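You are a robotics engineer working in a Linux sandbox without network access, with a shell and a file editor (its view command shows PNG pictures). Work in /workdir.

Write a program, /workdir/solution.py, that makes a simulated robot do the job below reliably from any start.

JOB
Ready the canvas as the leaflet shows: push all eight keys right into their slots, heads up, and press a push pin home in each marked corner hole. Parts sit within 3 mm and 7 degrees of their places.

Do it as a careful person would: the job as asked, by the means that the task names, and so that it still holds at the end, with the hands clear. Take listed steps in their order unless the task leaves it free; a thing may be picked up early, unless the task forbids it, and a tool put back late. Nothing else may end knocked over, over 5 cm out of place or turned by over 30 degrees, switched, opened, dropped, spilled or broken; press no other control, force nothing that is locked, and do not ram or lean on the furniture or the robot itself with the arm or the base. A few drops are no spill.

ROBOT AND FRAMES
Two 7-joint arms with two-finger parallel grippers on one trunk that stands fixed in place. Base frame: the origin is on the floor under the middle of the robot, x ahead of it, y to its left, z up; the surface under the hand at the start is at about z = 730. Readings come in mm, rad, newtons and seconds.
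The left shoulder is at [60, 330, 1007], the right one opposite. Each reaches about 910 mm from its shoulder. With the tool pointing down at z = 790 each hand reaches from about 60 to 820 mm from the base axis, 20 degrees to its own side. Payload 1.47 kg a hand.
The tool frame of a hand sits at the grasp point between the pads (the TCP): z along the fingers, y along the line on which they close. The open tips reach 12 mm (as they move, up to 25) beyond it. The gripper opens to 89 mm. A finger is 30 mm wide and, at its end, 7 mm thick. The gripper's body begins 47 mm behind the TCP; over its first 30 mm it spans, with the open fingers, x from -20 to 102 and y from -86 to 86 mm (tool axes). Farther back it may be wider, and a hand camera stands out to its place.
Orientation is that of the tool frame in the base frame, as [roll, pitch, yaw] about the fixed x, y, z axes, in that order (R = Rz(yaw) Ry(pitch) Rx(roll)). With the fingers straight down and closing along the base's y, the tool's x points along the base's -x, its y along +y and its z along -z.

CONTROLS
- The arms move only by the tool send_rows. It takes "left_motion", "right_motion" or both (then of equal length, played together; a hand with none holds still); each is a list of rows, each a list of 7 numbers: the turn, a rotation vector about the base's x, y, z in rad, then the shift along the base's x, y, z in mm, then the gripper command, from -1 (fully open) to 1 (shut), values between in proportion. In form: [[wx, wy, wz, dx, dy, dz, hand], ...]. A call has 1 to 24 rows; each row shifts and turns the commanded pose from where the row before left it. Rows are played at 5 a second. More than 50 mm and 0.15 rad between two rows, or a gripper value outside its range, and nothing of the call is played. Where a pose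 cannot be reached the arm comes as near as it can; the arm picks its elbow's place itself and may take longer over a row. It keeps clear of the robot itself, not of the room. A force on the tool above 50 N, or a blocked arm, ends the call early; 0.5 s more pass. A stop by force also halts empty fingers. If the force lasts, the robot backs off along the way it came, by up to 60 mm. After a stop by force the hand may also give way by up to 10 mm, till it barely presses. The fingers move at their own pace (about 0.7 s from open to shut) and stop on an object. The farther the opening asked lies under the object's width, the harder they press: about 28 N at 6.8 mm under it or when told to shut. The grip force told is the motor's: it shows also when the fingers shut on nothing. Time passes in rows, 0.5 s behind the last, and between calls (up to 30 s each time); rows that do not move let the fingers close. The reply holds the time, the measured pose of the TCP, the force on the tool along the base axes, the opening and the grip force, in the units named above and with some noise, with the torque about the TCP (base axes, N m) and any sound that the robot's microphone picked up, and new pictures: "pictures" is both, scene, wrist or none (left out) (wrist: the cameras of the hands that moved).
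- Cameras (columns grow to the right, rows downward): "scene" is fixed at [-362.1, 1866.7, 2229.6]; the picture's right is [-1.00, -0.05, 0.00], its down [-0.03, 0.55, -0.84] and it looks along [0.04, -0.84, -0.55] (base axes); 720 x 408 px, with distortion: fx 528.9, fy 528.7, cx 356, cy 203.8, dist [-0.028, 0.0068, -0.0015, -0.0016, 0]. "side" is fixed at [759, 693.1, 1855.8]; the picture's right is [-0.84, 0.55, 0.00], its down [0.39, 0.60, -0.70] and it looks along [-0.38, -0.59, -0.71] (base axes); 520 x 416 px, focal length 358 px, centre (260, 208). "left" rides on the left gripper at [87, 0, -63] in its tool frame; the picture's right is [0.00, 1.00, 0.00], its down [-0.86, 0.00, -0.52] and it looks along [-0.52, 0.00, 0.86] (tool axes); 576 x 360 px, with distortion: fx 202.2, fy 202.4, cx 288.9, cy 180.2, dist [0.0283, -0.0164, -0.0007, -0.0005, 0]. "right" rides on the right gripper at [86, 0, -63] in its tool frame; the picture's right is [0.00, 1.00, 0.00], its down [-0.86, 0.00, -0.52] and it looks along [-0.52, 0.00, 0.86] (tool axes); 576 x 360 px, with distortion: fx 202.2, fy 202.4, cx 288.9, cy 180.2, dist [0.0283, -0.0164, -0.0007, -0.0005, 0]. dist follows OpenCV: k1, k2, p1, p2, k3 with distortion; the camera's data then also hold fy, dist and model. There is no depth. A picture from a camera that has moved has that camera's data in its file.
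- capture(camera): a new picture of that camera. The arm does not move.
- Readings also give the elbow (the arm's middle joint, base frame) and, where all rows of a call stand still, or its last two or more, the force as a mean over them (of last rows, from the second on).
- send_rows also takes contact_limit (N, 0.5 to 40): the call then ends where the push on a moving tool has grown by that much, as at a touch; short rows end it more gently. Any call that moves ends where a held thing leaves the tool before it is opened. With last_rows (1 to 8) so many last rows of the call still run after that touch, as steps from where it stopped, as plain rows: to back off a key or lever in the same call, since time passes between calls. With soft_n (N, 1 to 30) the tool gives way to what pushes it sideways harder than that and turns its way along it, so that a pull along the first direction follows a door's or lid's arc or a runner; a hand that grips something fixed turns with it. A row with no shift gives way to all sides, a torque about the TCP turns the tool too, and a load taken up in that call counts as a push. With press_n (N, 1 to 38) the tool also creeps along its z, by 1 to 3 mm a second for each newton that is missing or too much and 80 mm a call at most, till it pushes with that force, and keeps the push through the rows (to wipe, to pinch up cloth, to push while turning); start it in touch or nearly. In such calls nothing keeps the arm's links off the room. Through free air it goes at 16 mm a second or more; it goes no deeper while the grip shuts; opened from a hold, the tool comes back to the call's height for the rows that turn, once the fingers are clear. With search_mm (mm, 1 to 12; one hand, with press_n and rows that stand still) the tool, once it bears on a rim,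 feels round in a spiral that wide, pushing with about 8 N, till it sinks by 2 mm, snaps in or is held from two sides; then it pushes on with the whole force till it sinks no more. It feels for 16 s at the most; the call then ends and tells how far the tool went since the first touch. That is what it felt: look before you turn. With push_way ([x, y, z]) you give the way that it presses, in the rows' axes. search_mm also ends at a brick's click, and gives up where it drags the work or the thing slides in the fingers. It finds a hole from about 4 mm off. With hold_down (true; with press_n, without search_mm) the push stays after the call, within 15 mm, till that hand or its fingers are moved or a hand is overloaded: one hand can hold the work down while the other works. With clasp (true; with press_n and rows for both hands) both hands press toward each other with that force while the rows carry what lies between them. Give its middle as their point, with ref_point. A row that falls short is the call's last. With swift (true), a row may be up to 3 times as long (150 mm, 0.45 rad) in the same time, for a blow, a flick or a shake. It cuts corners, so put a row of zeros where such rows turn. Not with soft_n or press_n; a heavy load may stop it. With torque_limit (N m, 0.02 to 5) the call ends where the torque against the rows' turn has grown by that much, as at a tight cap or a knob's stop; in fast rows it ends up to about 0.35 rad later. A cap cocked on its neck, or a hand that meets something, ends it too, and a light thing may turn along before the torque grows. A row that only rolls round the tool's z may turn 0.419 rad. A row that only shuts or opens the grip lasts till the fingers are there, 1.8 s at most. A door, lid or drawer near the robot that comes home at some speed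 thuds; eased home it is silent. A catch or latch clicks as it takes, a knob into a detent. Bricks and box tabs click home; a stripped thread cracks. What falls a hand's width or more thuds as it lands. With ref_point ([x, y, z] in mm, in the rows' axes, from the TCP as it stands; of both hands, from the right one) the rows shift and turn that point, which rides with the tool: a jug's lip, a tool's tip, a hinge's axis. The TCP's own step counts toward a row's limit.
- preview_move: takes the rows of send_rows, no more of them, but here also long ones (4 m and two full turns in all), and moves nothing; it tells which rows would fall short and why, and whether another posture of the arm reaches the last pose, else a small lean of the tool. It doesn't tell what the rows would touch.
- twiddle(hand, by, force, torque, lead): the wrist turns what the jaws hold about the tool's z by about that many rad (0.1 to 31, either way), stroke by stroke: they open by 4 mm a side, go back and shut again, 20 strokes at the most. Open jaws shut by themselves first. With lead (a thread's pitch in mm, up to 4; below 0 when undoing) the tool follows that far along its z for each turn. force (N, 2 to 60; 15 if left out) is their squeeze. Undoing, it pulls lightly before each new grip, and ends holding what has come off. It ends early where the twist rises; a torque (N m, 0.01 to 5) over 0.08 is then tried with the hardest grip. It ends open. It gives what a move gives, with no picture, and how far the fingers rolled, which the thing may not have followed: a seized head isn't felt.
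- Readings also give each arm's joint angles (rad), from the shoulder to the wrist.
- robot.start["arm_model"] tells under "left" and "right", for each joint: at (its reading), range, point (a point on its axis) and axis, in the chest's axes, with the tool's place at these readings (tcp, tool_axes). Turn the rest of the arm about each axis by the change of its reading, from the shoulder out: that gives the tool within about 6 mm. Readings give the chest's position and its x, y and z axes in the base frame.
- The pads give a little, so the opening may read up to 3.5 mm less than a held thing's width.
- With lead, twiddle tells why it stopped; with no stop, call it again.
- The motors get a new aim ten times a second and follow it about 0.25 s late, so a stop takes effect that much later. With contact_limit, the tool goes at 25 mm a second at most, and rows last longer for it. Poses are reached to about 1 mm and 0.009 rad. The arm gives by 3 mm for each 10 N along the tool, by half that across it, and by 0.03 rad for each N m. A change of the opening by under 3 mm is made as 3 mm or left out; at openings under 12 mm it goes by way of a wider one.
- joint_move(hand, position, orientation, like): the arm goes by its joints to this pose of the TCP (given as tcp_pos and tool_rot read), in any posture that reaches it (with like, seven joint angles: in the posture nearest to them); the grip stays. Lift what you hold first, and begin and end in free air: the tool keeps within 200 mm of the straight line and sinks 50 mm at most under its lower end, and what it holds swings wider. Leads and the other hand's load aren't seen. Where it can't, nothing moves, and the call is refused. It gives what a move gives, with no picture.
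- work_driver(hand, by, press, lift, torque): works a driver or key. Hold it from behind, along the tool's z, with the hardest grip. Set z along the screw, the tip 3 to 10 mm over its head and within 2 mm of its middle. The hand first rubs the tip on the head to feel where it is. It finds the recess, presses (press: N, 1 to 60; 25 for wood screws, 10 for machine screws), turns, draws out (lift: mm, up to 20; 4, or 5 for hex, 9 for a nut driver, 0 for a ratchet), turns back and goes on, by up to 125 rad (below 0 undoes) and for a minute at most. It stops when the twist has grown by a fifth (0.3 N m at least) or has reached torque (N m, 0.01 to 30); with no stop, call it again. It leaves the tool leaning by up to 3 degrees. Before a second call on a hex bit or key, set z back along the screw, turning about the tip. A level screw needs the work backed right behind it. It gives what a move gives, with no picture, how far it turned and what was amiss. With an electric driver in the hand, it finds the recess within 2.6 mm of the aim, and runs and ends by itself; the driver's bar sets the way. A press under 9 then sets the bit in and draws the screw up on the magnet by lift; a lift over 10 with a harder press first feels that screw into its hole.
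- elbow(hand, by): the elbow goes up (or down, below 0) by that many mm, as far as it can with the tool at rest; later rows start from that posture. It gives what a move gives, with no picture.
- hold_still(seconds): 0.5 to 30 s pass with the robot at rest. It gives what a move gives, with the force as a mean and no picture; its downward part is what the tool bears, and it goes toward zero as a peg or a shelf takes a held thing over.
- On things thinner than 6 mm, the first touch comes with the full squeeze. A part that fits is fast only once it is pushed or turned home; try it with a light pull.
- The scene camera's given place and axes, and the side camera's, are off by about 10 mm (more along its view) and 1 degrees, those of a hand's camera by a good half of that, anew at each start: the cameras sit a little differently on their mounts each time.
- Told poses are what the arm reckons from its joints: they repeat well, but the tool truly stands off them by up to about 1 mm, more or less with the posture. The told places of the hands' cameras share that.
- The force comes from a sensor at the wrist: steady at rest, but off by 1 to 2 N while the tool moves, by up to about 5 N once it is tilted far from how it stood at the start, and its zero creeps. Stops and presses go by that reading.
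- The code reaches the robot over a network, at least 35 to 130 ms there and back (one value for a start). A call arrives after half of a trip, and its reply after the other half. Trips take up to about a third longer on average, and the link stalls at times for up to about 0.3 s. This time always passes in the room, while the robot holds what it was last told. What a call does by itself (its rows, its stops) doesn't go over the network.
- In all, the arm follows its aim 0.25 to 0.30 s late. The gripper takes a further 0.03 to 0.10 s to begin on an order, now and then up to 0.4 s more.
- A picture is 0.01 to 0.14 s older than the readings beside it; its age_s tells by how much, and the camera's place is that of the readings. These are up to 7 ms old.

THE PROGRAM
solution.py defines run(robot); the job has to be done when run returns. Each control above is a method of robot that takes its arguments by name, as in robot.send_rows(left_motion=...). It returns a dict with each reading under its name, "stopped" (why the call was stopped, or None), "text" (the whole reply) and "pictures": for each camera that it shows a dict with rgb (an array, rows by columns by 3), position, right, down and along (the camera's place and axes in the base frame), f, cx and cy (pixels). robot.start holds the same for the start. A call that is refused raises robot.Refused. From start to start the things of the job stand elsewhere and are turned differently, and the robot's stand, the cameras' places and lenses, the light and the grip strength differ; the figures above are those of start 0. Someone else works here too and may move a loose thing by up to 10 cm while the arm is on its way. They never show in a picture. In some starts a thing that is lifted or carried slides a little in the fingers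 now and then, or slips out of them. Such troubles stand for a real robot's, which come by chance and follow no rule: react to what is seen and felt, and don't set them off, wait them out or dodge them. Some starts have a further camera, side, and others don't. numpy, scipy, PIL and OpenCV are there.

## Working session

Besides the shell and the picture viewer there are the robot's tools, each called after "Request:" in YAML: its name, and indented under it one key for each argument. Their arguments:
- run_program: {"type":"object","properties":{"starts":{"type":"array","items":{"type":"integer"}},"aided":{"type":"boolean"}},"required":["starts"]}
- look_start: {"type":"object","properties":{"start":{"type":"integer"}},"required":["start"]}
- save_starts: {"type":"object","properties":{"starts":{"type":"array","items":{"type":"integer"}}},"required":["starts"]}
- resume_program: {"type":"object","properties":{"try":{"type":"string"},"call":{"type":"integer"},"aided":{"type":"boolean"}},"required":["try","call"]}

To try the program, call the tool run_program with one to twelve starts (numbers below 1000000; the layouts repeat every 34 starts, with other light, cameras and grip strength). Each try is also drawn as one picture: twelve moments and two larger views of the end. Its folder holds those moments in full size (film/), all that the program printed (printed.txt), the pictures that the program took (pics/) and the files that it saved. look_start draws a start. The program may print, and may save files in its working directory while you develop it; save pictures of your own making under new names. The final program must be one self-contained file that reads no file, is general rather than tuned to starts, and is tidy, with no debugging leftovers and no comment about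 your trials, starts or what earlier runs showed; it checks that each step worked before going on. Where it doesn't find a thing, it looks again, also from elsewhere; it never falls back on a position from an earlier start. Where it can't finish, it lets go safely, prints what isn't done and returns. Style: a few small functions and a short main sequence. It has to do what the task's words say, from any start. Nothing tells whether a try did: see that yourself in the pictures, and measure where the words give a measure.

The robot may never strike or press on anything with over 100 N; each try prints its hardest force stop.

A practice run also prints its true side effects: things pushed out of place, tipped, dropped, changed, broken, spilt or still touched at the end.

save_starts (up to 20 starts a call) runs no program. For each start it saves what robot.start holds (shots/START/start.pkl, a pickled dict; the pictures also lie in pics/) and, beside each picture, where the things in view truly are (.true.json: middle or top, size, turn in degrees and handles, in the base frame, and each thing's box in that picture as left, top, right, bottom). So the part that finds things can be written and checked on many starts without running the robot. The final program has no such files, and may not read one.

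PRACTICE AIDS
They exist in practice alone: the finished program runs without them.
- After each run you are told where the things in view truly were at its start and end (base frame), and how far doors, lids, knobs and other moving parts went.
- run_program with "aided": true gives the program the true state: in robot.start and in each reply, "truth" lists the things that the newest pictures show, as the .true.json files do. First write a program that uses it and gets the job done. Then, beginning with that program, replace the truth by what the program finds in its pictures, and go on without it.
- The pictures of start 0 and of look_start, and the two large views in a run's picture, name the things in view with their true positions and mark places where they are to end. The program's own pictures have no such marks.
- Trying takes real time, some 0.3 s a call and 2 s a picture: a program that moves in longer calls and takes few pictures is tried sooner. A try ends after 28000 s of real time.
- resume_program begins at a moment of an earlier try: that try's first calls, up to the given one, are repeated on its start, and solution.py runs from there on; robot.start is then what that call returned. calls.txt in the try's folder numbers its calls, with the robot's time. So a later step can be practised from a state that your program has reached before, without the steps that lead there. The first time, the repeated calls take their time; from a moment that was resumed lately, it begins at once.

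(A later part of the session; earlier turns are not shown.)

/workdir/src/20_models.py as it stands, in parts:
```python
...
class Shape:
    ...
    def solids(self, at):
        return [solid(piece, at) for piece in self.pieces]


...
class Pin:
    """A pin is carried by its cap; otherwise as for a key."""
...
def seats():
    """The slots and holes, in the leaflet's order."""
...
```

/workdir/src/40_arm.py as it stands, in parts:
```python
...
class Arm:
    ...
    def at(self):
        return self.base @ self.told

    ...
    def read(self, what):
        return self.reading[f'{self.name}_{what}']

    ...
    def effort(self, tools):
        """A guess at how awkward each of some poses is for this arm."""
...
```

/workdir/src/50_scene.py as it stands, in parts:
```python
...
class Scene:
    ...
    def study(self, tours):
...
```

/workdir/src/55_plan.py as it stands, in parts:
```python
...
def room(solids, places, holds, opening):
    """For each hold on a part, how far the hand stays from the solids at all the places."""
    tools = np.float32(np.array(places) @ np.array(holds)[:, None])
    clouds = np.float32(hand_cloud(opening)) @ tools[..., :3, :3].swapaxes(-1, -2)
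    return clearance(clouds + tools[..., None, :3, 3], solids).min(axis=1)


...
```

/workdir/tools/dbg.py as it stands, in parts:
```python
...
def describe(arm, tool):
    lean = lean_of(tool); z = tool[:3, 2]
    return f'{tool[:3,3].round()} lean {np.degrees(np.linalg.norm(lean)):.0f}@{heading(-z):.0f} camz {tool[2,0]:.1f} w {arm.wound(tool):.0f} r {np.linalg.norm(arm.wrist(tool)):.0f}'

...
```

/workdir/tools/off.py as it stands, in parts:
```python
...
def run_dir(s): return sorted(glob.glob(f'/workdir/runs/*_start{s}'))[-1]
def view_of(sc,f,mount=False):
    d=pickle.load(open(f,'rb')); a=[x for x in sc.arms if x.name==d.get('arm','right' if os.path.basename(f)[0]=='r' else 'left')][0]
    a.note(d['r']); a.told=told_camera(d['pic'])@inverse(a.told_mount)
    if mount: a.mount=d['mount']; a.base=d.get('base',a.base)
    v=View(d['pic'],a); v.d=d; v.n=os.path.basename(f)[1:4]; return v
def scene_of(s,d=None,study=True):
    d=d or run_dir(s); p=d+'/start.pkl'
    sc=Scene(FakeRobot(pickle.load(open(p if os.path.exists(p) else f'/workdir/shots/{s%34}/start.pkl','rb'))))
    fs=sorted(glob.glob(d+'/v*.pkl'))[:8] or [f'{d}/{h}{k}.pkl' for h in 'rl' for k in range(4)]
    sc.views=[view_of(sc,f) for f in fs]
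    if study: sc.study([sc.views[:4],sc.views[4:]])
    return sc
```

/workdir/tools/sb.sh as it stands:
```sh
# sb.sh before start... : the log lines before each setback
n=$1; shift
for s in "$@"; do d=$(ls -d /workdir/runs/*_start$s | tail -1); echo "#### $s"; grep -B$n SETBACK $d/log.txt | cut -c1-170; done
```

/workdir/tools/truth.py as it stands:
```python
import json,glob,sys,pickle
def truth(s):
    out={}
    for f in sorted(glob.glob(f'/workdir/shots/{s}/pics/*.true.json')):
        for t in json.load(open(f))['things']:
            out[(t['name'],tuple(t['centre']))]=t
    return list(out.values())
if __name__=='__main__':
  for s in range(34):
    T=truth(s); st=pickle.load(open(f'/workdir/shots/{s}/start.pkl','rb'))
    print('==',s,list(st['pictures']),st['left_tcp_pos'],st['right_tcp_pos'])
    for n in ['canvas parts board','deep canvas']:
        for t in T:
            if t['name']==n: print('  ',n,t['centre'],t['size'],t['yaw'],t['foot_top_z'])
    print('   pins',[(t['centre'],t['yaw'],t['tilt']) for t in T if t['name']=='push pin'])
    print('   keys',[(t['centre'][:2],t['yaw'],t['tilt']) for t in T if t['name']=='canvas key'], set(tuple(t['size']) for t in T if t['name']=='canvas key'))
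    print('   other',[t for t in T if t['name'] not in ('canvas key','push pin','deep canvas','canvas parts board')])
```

```bash
cd /workdir; python3 tools/ins.py key '015*' | cut -c1-200; grep -E "touch|press |unload" runs/015_start54/log.txt | head -12 | cut -c1-150
```

```text
39 44 l 0@180 0.0 w8.1 c0.93 L1.00[0.0 -1.5 0.1 -2.4 -0.1 -0.4] T-0.0
39 83 l 0@180 0.0 w8.1 c0.93 L1.00[0.3 -1.3 -0.4 -1.1 0.0 -0.3] T-1.8
39 122 r 0@0 0.0 w8.1 c0.86 L1.00[-0.1 0.8 0.3 0.1 -0.1 0.1] T-1.0
39 155 r 0@180 0.0 w8.1 c0.78 L1.00[-0.0 0.3 0.2 0.8 -0.1 0.0] T-2.0
39 237 r 30@180 0.5 w8.1 c0.89 L0.64[-0.4 -1.6 0.4 -0.5 0.0 0.8] T-0.3
39 272 r 10@180 0.2 w8.1 c0.91 L0.93[0.1 -1.0 -0.1 -0.8 -0.0 -0.1] T1.3 P0.9 U1.0
39 468 l 30@180 0.5 w8.1 c0.94 L0.72[0.4 1.2 -0.4 0.6 -0.0 1.1] T8.0 P-1.1 U-1.4
39 509 l 10@180 0.2 w8.1 c0.91 L1.00[0.2 1.1 -0.1 -1.1 -0.0 -0.5] T1.7 P1.5 U1.3
41 47 l 0@180 0.0 w7.9 c0.89 L0.99[-0.2 1.8 0.2 -0.1 0.0 0.0] T-1.5
41 87 l 0@-0 0.0 w7.9 c0.71 L1.00[-0.1 1.2 0.1 0.5 0.0 0.2] T-1.5
41 124 r 0@0 0.0 w7.9 c0.91 L1.00[0.1 0.8 -0.0 -0.2 -0.0 0.3] T-1.0
41 157 r 0@180 0.0 w7.9 c0.80 L1.00[0.2 1.6 -0.1 0.1 -0.0 -0.1] T-0.6
41 240 r 10@0 -0.2 w7.9 c0.95 L0.86[-0.1 -1.3 -0.1 -1.0 0.0 0.9] T-1.9
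41 274 r 10@180 0.2 w7.9 c0.91 L0.98[-0.1 -0.4 -0.1 -1.6 0.1 0.4] T-0.7
41 308 l 10@0 -0.2 w7.9 c0.94 L0.88[-0.2 -1.0 0.2 1.2 0.1 0.8] T-2.2
41 339 l 10@180 0.2 w7.9 c0.91 L1.00[-0.2 0.5 0.3 -0.2 -0.0 0.7] T-1.4
45 49 l 0@180 0.0 w8.0 c0.92 L1.00[0.1 0.2 -0.1 -1.1 -0.0 0.4] T-0.7
45 89 l 0@-0 0.0 w8.0 c0.83 L1.00[0.2 0.3 -0.1 -0.8 -0.1 1.1] T-0.9
45 125 r 0@0 0.0 w8.0 c0.91 L1.00[0.2 0.4 -0.1 0.8 -0.1 0.0] T-1.7
45 158 r 0@180 0.0 w8.0 c0.82 L1.00[-0.0 0.1 0.0 -0.1 -0.0 -0.1] T18.8 T-1.0
45 234 l 30@180 0.5 w8.0 c0.95 L0.60[0.1 -2.0 -0.0 1.0 -0.0 0.9] T-1.4
45 275 r 10@180 0.2 w8.0 c0.89 L0.98[-0.0 1.3 0.1 0.9 -0.0 0.1] T24.7 T19.7 T19.4 T20.9 T17.7 P17.7 U17.9 T18.3 T20.7 L0.92[0.0 -0.2 0.0 0.0 0.0 -0.0] T25.1 T21.6 T19.5 T18.8 T18.3 T18.8 T18.5 L0.92[-
45 507 l 10@180 0.2 w8.0 c0.88 L1.00[0.0 0.0 -0.1 -0.4 0.0 -0.1] T-0.1
45 542 l 30@180 0.5 w8.0 c0.96 L0.69[0.0 -1.1 -0.1 2.4 0.1 1.4] T18.0 P-1.6 U-1.6
45 575 l 10@180 0.2 w8.0 c0.89 L1.00[0.2 0.3 -0.1 -0.7 -0.0 0.1] T0.2
54 43 l 0@180 0.0 w8.1 c0.90 L1.00[-0.1 1.5 -0.1 0.0 0.1 0.5] T-1.7
54 83 l 0@180 0.0 w8.1 c0.89 L1.00[0.2 0.8 -0.1 0.6 0.0 1.4] T18.6 T-1.1
54 125 r 0@0 0.0 w8.1 c0.90 L1.00[0.1 -0.0 0.1 0.2 -0.1 0.4] T0.4
54 157 r 0@180 0.0 w8.1 c0.81 L1.00[0.1 0.6 -0.1 -0.9 0.0 -0.2] T-1.9
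54 239 r 10@0 -0.2 w8.1 c0.95 L0.85[0.1 -0.6 -0.1 -0.4 -0.0 0.2] T-0.3
54 270 r 10@180 0.2 w8.1 c0.89 L0.90[-0.1 1.3 0.0 0.1 0.0 0.1] T-0.4
54 306 l 10@0 -0.2 w8.1 c0.93 L0.88[-0.2 -0.0 0.1 0.6 0.1 -0.1] T-2.2
54 338 l 10@180 0.2 w8.1 c0.89 L0.91[-0.1 0.3 0.1 0.1 0.0 0.2] T-0.7
59 116 l 0@180 0.0 w7.9 c0.93 L1.00[-0.0 0.1 -0.0 0.4 0.0 0.6] T-0.8
59 155 l 0@180 0.0 w7.9 c0.93 L1.00[0.1 1.0 0.1 1.4 -0.0 0.6] T-1.7
59 192 r 0@0 0.0 w7.9 c0.92 L1.00[0.1 0.8 0.0 0.2 -0.0 0.1] T-0.3
59 223 r 0@180 0.0 w7.9 c0.84 L1.00[0.2 0.8 -0.0 0.9 -0.1 -0.5] T-0.8
59 307 r 30@180 0.5 w7.9 c0.94 L0.57[-0.2 -0.8 0.2 0.3 0.0 0.9] T-1.8
59 340 r 10@180 0.2 w7.9 c0.91 L0.98[-0.1 0.1 0.1 0.1 -0.0 0.1] T-1.0
59 375 l 30@180 0.5 w7.9 c0.93 L0.71[0.1 -0.5 -0.2 1.9 0.0 1.3] T11.2 P11.2 U11.0 T11.2 P11.2 U10.7 T19.1 T10.7 P10.4 U10.1 T11.5 P11.7 U11.7 T10.0 P10.0 U10.1 T8.0 P8.5 U8.7 L0.73[0.9 1.0 -0.6 -1.5 -
59 930 l 20@180 0.3 w7.9 c0.91 L1.00[0.4 -0.1 -0.3 -1.8 -0.0 -0.0] T0.6
60 44 l 0@180 0.0 w7.9 c0.89 L1.00[0.1 -0.2 0.0 -0.8 -0.0 2.5] T-0.6
60 82 l 0@-0 0.0 w7.9 c0.72 L1.00[-0.1 1.0 0.1 -0.9 0.0 0.0] T-1.4
60 118 r 0@0 0.0 w7.9 c0.88 L1.00[0.2 0.7 -0.1 -0.3 -0.1 0.4] T-0.9
60 224 r 0@180 0.0 w8.2 c0.79 L1.00[-0.6 1.5 0.5 -1.2 0.1 0.7] T-0.3
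60 308 r 30@180 0.5 w7.9 c0.87 L0.67[0.1 -0.5 -0.1 0.7 -0.0 0.5] T19.5 T1.1 P2.0 U1.9
60 377 r 10@180 0.2 w7.9 c0.88 L0.84[0.1 0.4 -0.1 -0.1 -0.0 -0.1] T-0.4
60 416 l 30@180 0.5 w7.9 c0.92 L0.69[-0.3 -2.2 0.3 0.0 0.0 1.0] T-0.8
60 448 l 10@180 0.2 w7.9 c0.90 L0.85[-0.1 -0.5 0.1 -0.0 -0.0 0.4] T0.7
62 44 l 0@180 0.0 w8.1 c0.94 L1.00[-0.1 -1.2 0.1 -0.8 0.0 0.1] T-1.6
62 146 l 0@-0 0.0 w8.1 c0.85 L1.00[-0.1 -0.0 0.1 -0.6 0.0 -0.5] T-1.7
62 188 r 10@-90 -0.2 w8.1 c0.85 L1.00[-0.1 1.8 0.1 -0.8 0.0 0.9] T-1.1
62 222 r 10@-90 0.2 w8.1 c0.71 L1.00[-0.1 2.1 0.0 -0.5 -0.0 0.3] T-0.3
62 306 r 30@180 0.5 w8.1 c0.88 L0.59[-0.0 -1.0 0.0 1.3 -0.0 1.1] T0.1
62 343 r 20@180 0.3 w8.1 c0.89 L0.71[-0.1 0.6 0.0 -0.5 0.0 0.6] T-0.0
62 381 l 30@180 0.5 w8.1 c0.93 L0.68[-0.3 -2.5 0.2 1.3 0.0 0.6] T-2.0
62 463 l 10@180 0.2 w8.1 c0.91 L0.95[0.1 0.9 0.0 -0.7 -0.0 -0.4] T-1.6
65 44 l 10@90 -0.2 w8.1 c0.90 L1.00[0.1 0.9 -0.3 -0.4 0.1 -1.0] T-0.2
65 85 l 10@90 0.2 w8.1 c0.71 L1.00[-0.1 0.6 -0.1 0.4 0.1 -0.4] T-1.8
65 123 r 0@0 0.0 w8.1 c0.92 L1.00[-0.3 1.3 0.4 -0.2 0.0 0.6] T0.1
65 155 r 0@180 0.0 w8.1 c0.77 L0.99[-0.4 1.9 0.4 0.4 -0.0 0.2] T-0.8
65 237 r 30@180 0.5 w8.1 c0.95 L0.61[-0.4 -0.4 0.3 0.4 0.0 1.1] T0.1
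65 269 r 10@180 0.2 w8.1 c0.91 L0.99[-0.3 1.2 0.3 -0.4 0.0 0.3] T-0.0
65 345 r 30@180 0.5 w8.1 c0.93 L0.59[0.1 -0.7 0.0 -0.6 -0.1 0.7] T-1.9
65 389 l 20@180 0.3 w8.1 c0.93 L0.97[0.5 -0.4 -0.5 -1.3 0.0 -0.6] T9.1 P-0.4 U-0.7
   79 touch [ 1.66 -0.81 -0.15] [-3.1, -0.5, 0.4] 8.1  
  107 touch [-18.63   0.18   1.04] [1.2, -0.3, 0.4] 8.1 STOP 
  114 touch [ 1.14 -0.9   0.89] [1.8, -2.0, 0.0] 8.1  
  153 touch [-0.43 -0.21  0.37] [-3.4, 0.1, 0.4] 8.1  
  185 touch [ 1.9  -0.4   0.22] [2.2, -1.1, -0.9] 8.1  
  266 touch [0.26 0.14 0.11] [-1.3, -2.2, -1.5] 8.1  
  297 touch [ 0.38  0.01 -0.41] [-0.6, -2.3, 0.1] 8.1  
  334 touch [ 2.17  0.27 -0.62] [0.2, 2.6, 2.2] 8.1  
  364 touch [ 0.66  0.25 -0.09] [0.1, 0.6, -1.6] 8.1  
  440 touch [-0.46  0.2   7.72] [0.8, -0.2, -1.3] 17.7 STOP 
  443 press [-0.25  1.79  5.32] [1.3, 0.0, 8.6] 17.7  
  444 unload [-0.5   0.11  5.4 ] [0.8, 0.5, 2.8] 17.7  
```

```bash
cd /workdir; grep -n "" runs/015_start62/log.txt | cut -c1-210 | grep -vE "refit|canvas|gripped|load|touch|met|pressed|back|survey" | sed -n 1,110p
```

```text
3:   44 gaps None/1/54 None/0/56 None/1/55 None/1/57 None/1/62 None/1/77 None/2/75 None/1/80 None/-0/32 None/-0/30 None/-0/23 None/-0/55 loose ppppkkkkkkkk
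4:   44 == lower far left slot
5:   44 PLAN left key 8 [-133.  242.   -6.] lean 1@173 camz 0.0 w 4 r 488 -> [29. 78.  9.] lean 0@180 camz 0.0 w 110 r 690 risk 1.6
11:   85 == lower near left slot
12:   85 PLAN left key 8 [-70. 242.  -6.] lean 1@-17 camz -0.0 w 12 r 556 -> [-30.  76.   9.] lean 0@-0 camz 0.0 w -68 r 635 risk 2.1
15:   96 SETBACK the grip on a key failed
18:  146 gaps 0.5/38/56 None/-1/62 None/1/85 None/-2/62 None/4/73 None/1/80 None/2/74 None/1/81 None/-0/27 None/0/28 None/-0/47 None/0/24 loose ppppkkkkkkk
19:  146 == lower near left slot
20:  146 PLAN left key 8 [-156.  271.   -6.] lean 1@2 camz -0.0 w 6 r 468 -> [-30.  76.   9.] lean 0@-0 camz 0.0 w -69 r 636 risk 2.1
26:  184 == lower far right slot
27:  188 PLAN right key 8 [ -81. -243.   -4.] lean 11@-6 camz -0.2 w -12 r 594 -> [ 30. -80.  11.] lean 10@-90 camz -0.2 w -109 r 689 risk 2.7
33:  222 == lower near right slot
34:  222 PLAN right key 8 [-123. -242.   -4.] lean 10@-178 camz 0.2 w -10 r 469 -> [-30. -78.  10.] lean 10@-90 camz 0.2 w 69 r 634 risk 2.9
42:  295 gaps 1.0/42/94 -1.25/53/60 0.25/44/78 -1.0/51/78 None/2/42 None/6/69 None/5/51 None/8/76 None/0/44 None/0/24 None/-0/46 None/0/30 loose ppppkkkk
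43:  295 == upper far left slot
44:  306 PLAN right key 8 [ -28. -244.   -5.] lean 31@-176 camz 0.5 w -9 r 476 -> [48. 55. 17.] lean 30@180 camz 0.5 w -37 r 678 risk 4.2
47:  322    REPOSTURE [2.114, -1.368, -1.576, 2.054, -1.862, 1.19, 1.086] right hand would fall short: row 11 (row 11: joint 1 at its end (1 is at the shoulder); short by 9.0 mm and 0.0 rad; another posture of 
48:  330    now [0.658, 0.895, -0.134, 1.216, -0.316, 0.614, 0.819]
52:  343 == upper near left slot
53:  343 PLAN right key 8 [  36. -243.   -4.] lean 20@179 camz 0.3 w -13 r 581 -> [-57.  55.  19.] lean 20@180 camz 0.3 w -40 r 627 risk 3.4
59:  375 == upper far right slot
60:  381 PLAN left key 8 [ 21. 240.  -4.] lean 32@-174 camz 0.5 w 13 r 517 -> [ 48. -55.  17.] lean 30@180 camz 0.5 w 34 r 654 risk 4.2
66:  414 == upper near right slot
67:  414 SETBACK no key can be taken to the upper near right slot
70:  463 gaps 1.0/43/49 -1.25/49/30 1.0/42/82 -1.25/56/58 -0.25/64/56 -0.25/46/65 -0.25/79/72 None/8/65 None/-0/25 None/-0/50 None/0/1 None/-0/36 loose ppppk
71:  463 == upper near right slot
72:  463 PLAN left key 8 [-12. 242.  -4.] lean 9@174 camz 0.1 w 2 r 575 -> [-54. -55.  18.] lean 10@180 camz 0.2 w 35 r 638 risk 2.7
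80:  544 gaps 0.75/40/110 -1.25/52/75 0.5/47/78 -0.75/48/49 -0.5/73/78 0.0/46/63 -0.25/57/75 -0.25/49/67 None/-0/12 None/-1/54 None/-0/50 None/0/20 loose pppp
81:  544 == far left hole
82:  544 PLAN left pin 17.7 [-160.   30.   21.] lean 19@-176 camz 0.3 w 41 r 475 -> [ 82. 113.  41.] lean 20@165 camz 0.3 w 1 r 646 risk 0.0
88:  573 press [0.74 1.08 5.01] [-1.2, 0.0, 9.3] 17.6  
90:  578 PLAN left pin 0 [ 86. 112.  67.] lean 32@150 camz 0.5 w -17 r 610 -> [ 86. 112.  56.] lean 32@-165 camz 0.5 w 37 r 626 risk 0.0
95:  592 PLAN left pin 0 [ 86. 112.  66.] lean 32@180 camz 0.5 w 19 r 610 -> [ 86. 112.  56.] lean 32@-165 camz 0.5 w 37 r 626 risk 0.0
100:  607 == near left hole
101:  607 PLAN left pin 17.7 [-157.  -29.   22.] lean 9@174 camz 0.2 w 31 r 542 -> [-89. 113.  42.] lean 10@165 camz 0.2 w 6 r 527 risk 0.0
107:  632 press [-0.02  1.59  5.59] [0.8, -0.3, 8.6] 17.6  
109:  636 PLAN left pin 0 [-86. 112.  64.] lean 0@45 camz 0.0 w -25 r 575 -> [-86. 112.  52.] lean 0@0 camz 0.0 w -70 r 573 risk 0.0
114:  650 == far right hole
115:  650 PLAN left pin 22 [-153.  128.   -9.] lean 6@108 camz 0.1 w -39 r 484 -> [-90. 235.  -9.] lean 5@180 camz 0.1 w 8 r 514 risk 0.0
118:  675 laid [0.18 0.47 0.27] [-0.3, -0.2, 0.3]
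120:  680    no goal [  67. -117.   30.] lean 80@-165 camz 1.0 w 62 r 685  short: row 14, 15, 16 (row 14: joint 1 at its end (1 is at the shoulder); short by 19.0 mm and 0.087 rad; ano
121:  680    no goal [  67. -112.   32.] lean 80@180 camz 1.0 w 44 r 631  short: row 14, 15 (row 14: joint 1, 5 at its end (1 is at the shoulder); short by 4.0 mm and 0.017 rad; anoth
122:  680 PLAN left pin 17.7 [-58. 237.  -7.] lean 25@0 camz -0.4 w 6 r 671 -> [ 81. -93.  30.] lean 70@105 camz 0.9 w -59 r 675 risk 1.1
129:  715 press [0.11 0.36 4.94] [0.5, -2.1, 9.2] 18.1  
131:  726 PLAN right pin 0 [  86. -112.   67.] lean 32@-135 camz 0.5 w 32 r 631 -> [  86. -112.   56.] lean 32@-135 camz 0.5 w 32 r 631 risk 0.0
136:  744 PLAN right pin 0 [  86. -112.   67.] lean 32@180 camz 0.5 w -22 r 623 -> [  86. -112.   56.] lean 32@-135 camz 0.5 w 32 r 631 risk 0.0
141:  760 == near right hole
142:  760 SETBACK no pin can be taken to the near right hole
145:  811 gaps 0.5/43/113 -0.75/49/51 0.5/48/87 -0.75/49/69 -0.25/74/80 0.25/41/65 -0.25/60/58 -0.5/37/66 0.25/52/61 0.25/48/34 0.0/52/30 None/-0/46 loose p
146:  811 == near right hole
147:  811 SETBACK no pin can be taken to the near right hole
150:  870 gaps 0.5/41/101 -1.25/49/61 0.5/47/96 -0.5/54/60 -0.75/82/84 -0.25/44/86 -0.25/70/75 -0.25/42/55 0.25/55/25 -0.25/43/50 0.0/51/54 None/-0/39 loose p
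151:  870 == near right hole
152:  870 SETBACK no pin can be taken to the near right hole
155:  928 gaps 1.0/41/58 -0.75/50/38 0.25/53/51 -0.75/57/55 -0.25/69/55 0.5/36/45 -0.25/54/27 -0.75/43/66 0.25/43/34 0.0/53/19 -0.25/51/26 None/0/31 loose p
156:  928 == near right hole
157:  940 PLAN right pin 22 [-135. -111.   -2.] lean 23@-47 camz -0.1 w 6 r 576 -> [ -81. -240.   -1.] lean 5@150 camz -0.1 w 137 r 534 risk 2.8
160:  968 laid [-0.03  0.14  0.28] [-0.4, 0.5, -0.1]
162:  972 PLAN right pin 17.7 [ -61. -249.   -8.] lean 16@-25 camz -0.3 w -31 r 624 -> [ -92. -131.   30.] lean 80@-105 camz 1.0 w 77 r 490 risk 1.2
168: 1008 press [0.57 0.21 5.2 ] [-0.3, 1.8, 8.4] 17.6  
170: 1013 PLAN right pin 0 [ -86. -112.   63.] lean 0@90 camz 0.0 w -24 r 589 -> [ -86. -112.   52.] lean 0@180 camz 0.0 w 66 r 588 risk 0.0
177: 1075 gaps 0.25/43/101 -1.25/50/75 0.75/43/96 -1.0/50/58 -0.75/85/58 0.25/43/63 0.0/70/80 -0.25/40/55 0.5/47/34 -0.25/44/42 0.25/53/54 0.0/41/29 loose 
```

```bash
cd /workdir; cat tools/off.py tools/show.py tools/t_plan.py; grep -nE "v[0-9]+ " runs/015_start62/log.txt | tail -8 | cut -c1-150; ls runs/015_start62/*.pkl | wc -l
```

```text
# offline harness with the whole program
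import pickle,glob,sys,time,os
sys.path.insert(0,'/workdir/tools')
from truth import truth
__name__='offline'
for f in sorted(glob.glob('/workdir/src/[1-6]*.py'))+['/workdir/tools/dbg.py']: exec(compile(open(f).read(),f,'exec'))
_src=open('/workdir/tools/vt.py').read(); exec(_src[_src.index('def draw'):])
class FakeRobot:
    Refused=RuntimeError
    def __init__(s,start): s.start=start
def run_dir(s): return sorted(glob.glob(f'/workdir/runs/*_start{s}'))[-1]
def view_of(sc,f,mount=False):
    d=pickle.load(open(f,'rb')); a=[x for x in sc.arms if x.name==d.get('arm','right' if os.path.basename(f)[0]=='r' else 'left')][0]
    a.note(d['r']); a.told=told_camera(d['pic'])@inverse(a.told_mount)
    if mount: a.mount=d['mount']; a.base=d.get('base',a.base)
    v=View(d['pic'],a); v.d=d; v.n=os.path.basename(f)[1:4]; return v
def scene_of(s,d=None,study=True):
    d=d or run_dir(s); p=d+'/start.pkl'
    sc=Scene(FakeRobot(pickle.load(open(p if os.path.exists(p) else f'/workdir/shots/{s%34}/start.pkl','rb'))))
    fs=sorted(glob.glob(d+'/v*.pkl'))[:8] or [f'{d}/{h}{k}.pkl' for h in 'rl' for k in range(4)]
    sc.views=[view_of(sc,f) for f in fs]
    if study: sc.study([sc.views[:4],sc.views[4:]])
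    return sc
# show.py start scale n n n ... : saved views, with fitted canvas and seats
exec(open('/workdir/tools/off.py').read())
s=sys.argv[1]; d=s if '/' in s else run_dir(int(s)); s=int(d.split('start')[-1].strip('/')); sc=scene_of(s,d,False); ims=[]
for n in sys.argv[3:]:
    v=view_of(sc,f'{d}/v{int(n):03}.pkl',True); im=cv2.resize(v.rgb,None,fx=float(sys.argv[2]),fy=float(sys.argv[2]),interpolation=cv2.INTER_CUBIC)[...,::-1].copy()
    im=(255*(im/255)**.8).astype(np.uint8); cv2.putText(im,n,(5,20),0,.7,(0,255,0),2); ims.append(im)
cols=2 if float(sys.argv[2])>1 else 3
ims+=[ims[0]*0]*(-len(ims)%cols); cv2.imwrite('/workdir/view/a.png',np.vstack([np.hstack(ims[i:i+cols]) for i in range(0,len(ims),cols)]))
exec(open('/workdir/tools/off.py').read())
def layout_scene(L):
    sc=Scene(FakeRobot(pickle.load(open(f'/workdir/shots/{L}/start.pkl','rb'))))
    C,P=pickle.load(open(f'/workdir/view/lay{L}.pkl','rb'))
    sc.parts=[Part(Key if n=='key' else Pin,at) for n,at in P]
    sc.make_way=lambda arm=None:None
    for a in sc.arms: a.base=inverse(C); a.told=C@a.rest; a.reaches=lambda *s:True
    return sc,C
if sys.argv[1:]:
  print([len(g) for k in (Key,Pin) for g in (k.grips,k.spare_grips)],len(hand_cloud(22)),[len(g.poses) for g in Pin.grips+Key.grips][::2])
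  for L in map(int,sys.argv[1:]):
    sc,C=layout_scene(L); print('== layout',L,C[:3,3].round()); t=time.time()
    for seat in sc.seats:
        k=seat.kind
        for _ in range(2):
            parts=[p for p in sc.parts if p.kind is k]
            plan=choose(sc,parts,k.grips,[seat.at@s for s in k.spins],k.depth+4)
            if plan: sc.parts.remove(plan.part); seat.gap=0; break
            print('  RESTAGE',k.name,[(p.at[:3,3].round(),p.at[:3,2]) for p in parts])
            plan=choose_rest(sc,parts,k.spare_grips)
            if not plan: print('  NO PLAN'); break
            plan.part.at=plan.goal if k is Pin and abs(plan.goal[2,2])<.2 else min(k.rests[0],key=lambda r:distance(r,plan.goal))
    print('  %.1fs'%(time.time()-t))
125:  701 v67 canvas 0.86 [-0.21  1.21  0.74] -0.03
132:  732 v68 canvas 0.84 [-0.54  1.67  1.52] 0.05
137:  747 v69 canvas 0.87 [-0.71  3.09  0.44] 0.20
158:  945 v94 refit pin 0.71 [ 0.96 -0.42  0.14]
161:  972 v95 refit pin 0.98 [-0.44 -0.63  0.14]
163:  980 v96 refit pin 0.96 [ 0.8  -0.39 -0.4 ]
165:  999 v97 canvas 0.79 [-0.66  0.8   0.21] 0.07
171: 1019 v98 canvas 0.83 [-0.13 -0.16 -0.3 ] -0.01
108
```

```bash
cd /workdir; cat > /tmp/t.py <<'E'
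exec(open('/workdir/tools/off.py').read())
d=run_dir(62); sc=scene_of(62,d,False)
for first in (70,78,86):
    vs=[view_of(sc,f'{d}/v{n:03}.pkl',True) for n in range(first,first+8)]
    for s in sc.seats[:11]: s.gap=0
    sc.study([vs[:4],vs[4:]])
    p=sc.parts[0]; print(p.at[:3,3],p.at[:3,2])
    starts=[p.at@s for s in Pin.spins]; sol=sc.solids(p); res=[]
    for gi,g in enumerate(Pin.spare_grips):
        for i,st in enumerate(starts):
            e=min(a.effort((st@g.poses[0])[None])[0] for a in sc.arms)
            if e<25:
                r=room(sol,[st],g.poses,g.opening); res.append((r.max(),g.width,e,describe(sc.arms[0],st@g.poses[r.argmax()])))
    for r in sorted(res,reverse=True)[:5]: print('  ',*r)
v=view_of(sc,f'{d}/v094.pkl',True)
cv2.imwrite('/workdir/view/a.png',cv2.resize(v.rgb,None,fx=2,fy=2,interpolation=cv2.INTER_CUBIC)[...,::-1])
E
python3 /tmp/t.py
```

```text
  811 survey right 0.88 [679.5   19.4  775.88] 0.00
  811 survey left 0.88 [679.13  20.58 776.84] 0.11
  811 gaps 0.5/43/113 -0.75/49/51 0.5/48/87 -0.75/49/69 -0.25/74/80 0.25/41/65 -0.25/60/58 -0.5/37/66 0.25/52/61 0.25/48/34 0.0/52/30 None/-0/46 loose p
[-128.88  -99.4   -24.85] [-0.93 -0.36 -0.05]
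   0.86893463 22 5.432224765402587 [-134. -113.   -3.] lean 26@-52 camz -0.1 w 8 r 572
   0.7617798 22 15.101078526199334 [-134. -113.   -3.] lean 26@-52 camz 0.1 w -172 r 572
   0.4335022 22 17.72778860781681 [-129. -104.   -0.] lean 29@3 camz 0.4 w -179 r 659
   -0.20924377 22 5.911187798506945 [-128. -104.    1.] lean 29@3 camz -0.4 w 1 r 659
   -0.76293945 22 6.511878637654714 [-137. -107.   -3.] lean 54@-151 camz 0.8 w -9 r 352
  870 survey right 0.89 [679.31  19.45 776.2 ] 0.02
  870 survey left 0.84 [679.49  20.61 776.44] 0.03
  870 gaps 0.5/41/101 -1.25/49/61 0.5/47/96 -0.5/54/60 -0.75/82/84 -0.25/44/86 -0.25/70/75 -0.25/42/55 0.25/55/25 -0.25/43/50 0.0/51/54 None/-0/39 loose p
[-128.68  -99.49  -24.74] [-0.94 -0.35 -0.06]
   0.64782715 22 4.222473443305415 [-136. -110.   -2.] lean 19@-48 camz -0.1 w 4 r 567
   0.5382385 22 15.238309408026748 [-136. -110.   -2.] lean 19@-48 camz 0.1 w -176 r 567
   0.05670166 22 7.4787827612779685 [-137. -111.   -3.] lean 55@-146 camz 0.8 w -9 r 350
   -0.41481018 22 10.527658603300141 [-128. -101.    0.] lean 27@15 camz 0.4 w 176 r 661
   -0.4252777 22 5.497185097193243 [-128. -101.    0.] lean 27@15 camz -0.4 w -4 r 661
  928 survey right 0.90 [679.19  19.85 776.65] 0.00
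  928 survey left 0.90 [678.86  20.69 776.66] 0.07
  928 gaps 1.0/41/58 -0.75/50/38 0.25/53/51 -0.75/57/55 -0.25/69/55 0.5/36/45 -0.25/54/27 -0.75/43/66 0.25/43/34 0.0/53/19 -0.25/51/26 None/0/31 loose p
[-128.92  -99.11  -24.6 ] [-0.94 -0.35 -0.03]
   2.008438 22 4.83821017315929 [-135. -111.   -2.] lean 23@-47 camz -0.1 w 6 r 576
   1.145752 22 15.305145867062574 [-135. -111.   -2.] lean 23@-47 camz 0.1 w -174 r 576
   0.3817215 22 17.92779922148782 [-128. -102.    1.] lean 29@9 camz 0.5 w 179 r 665
   -0.16455841 22 6.15235882972997 [-128. -102.    1.] lean 29@9 camz -0.5 w -1 r 665
   -0.35825348 22 7.961149128033144 [-137. -111.   -3.] lean 55@-143 camz 0.7 w -9 r 354
```

View /workdir/view/a.png

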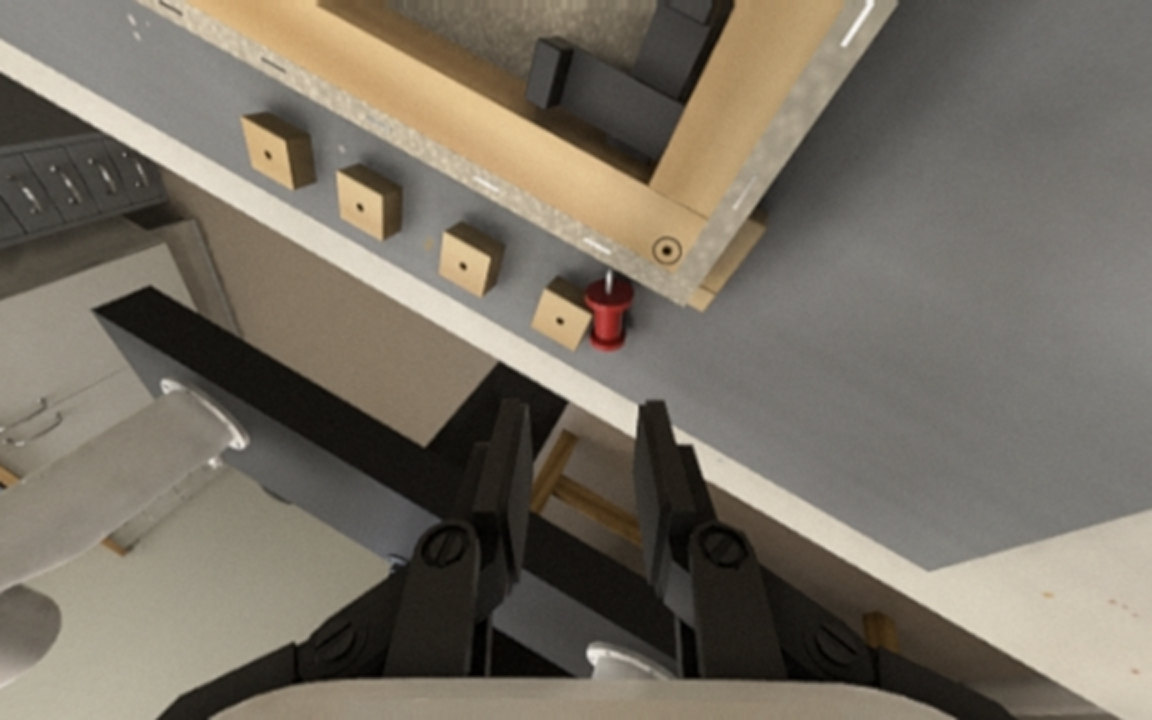

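```bash
cd /workdir; bash tools/sb.sh 7 60 65 39 | cut -c1-200
```

```text
#### 60
  138 v13 canvas 0.88 [-0.84 -0.84 -0.35] 0.28
  138 load 1.00 rot [ 0.18  0.65 -0.13] mid [-0.32 -0.05  0.39] 100 100 100
  148 touch [ 0.91  0.27 -0.07] [-4.6, -0.7, 1.5] 7.9  
  153 == lower near right slot
  153 PLAN right key 8 [ -68. -242.   -7.] lean 1@0 camz -0.0 w -14 r 517 -> [-30. -76.   9.] lean 0@180 camz 0.0 w 63 r 607 risk 2.1
  156 v14 refit key 1.00 [-0.38 -0.22  0.05]
  163 gripped 7.9 [-0.57  0.54  0.28] [-0.4, 0.2, 0.2]
  169 SETBACK the right hand was stopped on its way
--
  639 v56 canvas 0.80 [-0.33  0.85  0.32] 0.21
  644 met [-0.73  0.93  5.72] [0.23 1.21 5.72] [0.0, 0.0, 1.5] STOP 
  647 pressed [ 1.04  1.34 -0.58] [ 1.51  0.51 -0.58] [-3.2, 1.9, 32.3]  ['heard: snap']
  649 back [-5.88 -2.85  8.05] [-5.17  2.11  8.03] [0.1, -0.1, 0.3]  
  650 == far right hole
  656 PLAN right pin 17.7 [-135. -157.   -7.] lean 15@-47 camz -0.2 w -77 r 501 -> [  81. -131.   29.] lean 80@-105 camz 1.0 w 77 r 611 risk 1.2
  662 v57 refit pin 1.00 [ 0.5   0.02 -0.28]
  668 SETBACK the right hand was held up
#### 65
  520 pressed [-1.67  7.18  3.4 ] [ 4.02 -2.64  3.32] [-2.3, 1.4, 2.7] STOP ['stops so far: 1']
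  522 back [-2.11  7.21 29.8 ] [ 4.4  -2.45 29.72] [-0.8, 1.2, 0.1]  ['stops so far: 1']
  523 PLAN left pin 0 [ 86. 112.  66.] lean 32@135 camz 0.5 w -26 r 649 -> [ 86. 112.  56.] lean 32@135 camz 0.5 w -26 r 649 risk 0.0
  524 v45 canvas 0.97 [-1.35 -0.97  2.49] -0.05
  530 met [-0.13  0.31  4.09] [ 0.36 -0.06  4.09] [-0.7, 1.2, 1.0] STOP ['stops so far: 1']
  534 pressed [-1.42  6.07  3.64] [ 3.35 -2.16  3.58] [-2.2, 1.4, 2.6] STOP ['stops so far: 2']
  536 back [-1.47  5.78 29.64] [ 3.23 -1.96 29.58] [-0.7, 1.2, 0.1]  ['stops so far: 2']
  537 SETBACK the pin in the far left hole is not home
--
  659 PLAN left pin 0 [ 86. 112.  70.] lean 32@180 camz 0.5 w 28 r 649 -> [ 86. 112.  56.] lean 32@135 camz 0.5 w -26 r 648 risk 0.0
  667 v63 canvas 0.98 [-0.21 -1.75  0.25] -0.09
  673 met [0.09 0.33 5.88] [ 0.31 -0.12  5.88] [-1.1, 0.5, 1.4] STOP ['stops so far: 2']
  676 pressed [2.13 5.41 5.11] [ 3.4  -1.43  5.06] [-1.9, 1.8, 31.1]  ['stops so far: 2']
  678 back [-1.63 -2.99  0.79] [-2.91  1.7   0.79] [0.8, -0.4, 3.4]  ['heard: snap', 'stops so far: 2']
  679 PLAN left pin 0 [ 86. 112.  67.] lean 32@135 camz 0.5 w -26 r 648 -> [ 86. 112.  56.] lean 32@135 camz 0.5 w -26 r 648 risk 0.0
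  682 v64 canvas 0.97 [-0.35 -0.75  2.93] -0.14
  690 SETBACK there is no pin in the far left hole
--
  786 v75 canvas 0.88 [-0.76 -0.27  0.12] -0.11
  791 met [-0.08  0.16  6.03] [0.14 0.09 6.03] [-0.9, 0.0, 0.1] STOP ['stops so far: 2']
  794 pressed [-0.18  0.28  0.03] [ 0.43 -0.4   0.03] [-2.4, 1.4, 30.8]  ['heard: snap', 'stops so far: 2']
  796 back [-0.42 -8.89  3.98] [-6.05  4.01  3.95] [-0.7, -0.1, 0.3]  ['stops so far: 2']
  797 == far right hole
  803 PLAN right pin 17.7 [-208.  178.  -12.] lean 47@174 camz 0.7 w -77 r 510 -> [  78. -127.   36.] lean 50@-120 camz -0.8 w -116 r 606 risk 0.7
  810 v76 refit pin 1.00 [ 2.88 -1.88  0.05]
  817 SETBACK the right hand was held up
#### 39
  298 touch [-1.27 -0.1  -0.25] [-0.9, -0.7, -0.5] 8.1 STOP 
  301 press [-0.9  -0.47  0.18] [-0.4, -7.6, -0.7] 8.1  
  302 unload [-1.    1.06  0.17] [-1.3, -2.9, -0.5] 8.1  
  306 == upper far right slot
  312 PLAN left key 8 [-29. 244.  -5.] lean 31@174 camz 0.5 w 4 r 371 -> [ 48. -55.  17.] lean 30@180 camz 0.5 w 39 r 575 risk 4.2
  318 v28 refit key 1.00 [-0.01 -0.22  0.11]
  325 gripped 0.0 [-0.5   0.02 -0.79] [-0.3, 0.5, 0.2]
  325 SETBACK the grip on a key failed
--
  381 gaps 0.25/41/50 -0.75/53/46 1.25/41/83 -1.5/48/61 -0.75/73/50 -0.75/42/70 None/4/73 None/9/61 None/-0/38 None/0/35 None/-1/28 None/0/33 loose ppppkk
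  381 == upper far right slot
  381 PLAN left key 8 [-36. 323.  -5.] lean 31@174 camz 0.5 w -10 r 361 -> [ 48. -55.  17.] lean 30@180 camz 0.5 w 39 r 575 risk 4.2
  390 v37 refit key 0.85 [-0.05  2.88 -0.14]
  397 gripped 8.1 [-0.14 -1.79  1.44] [-1.2, -2.1, 6.4]
  404 v38 canvas 0.93 [ 0.28 -0.43  0.18] 0.03
  404 load 0.83 rot [ 0.39 22.93 -0.33] mid [-4.16  0.18 -4.15] 72 83 82
  404 SETBACK the key has slipped too far
```

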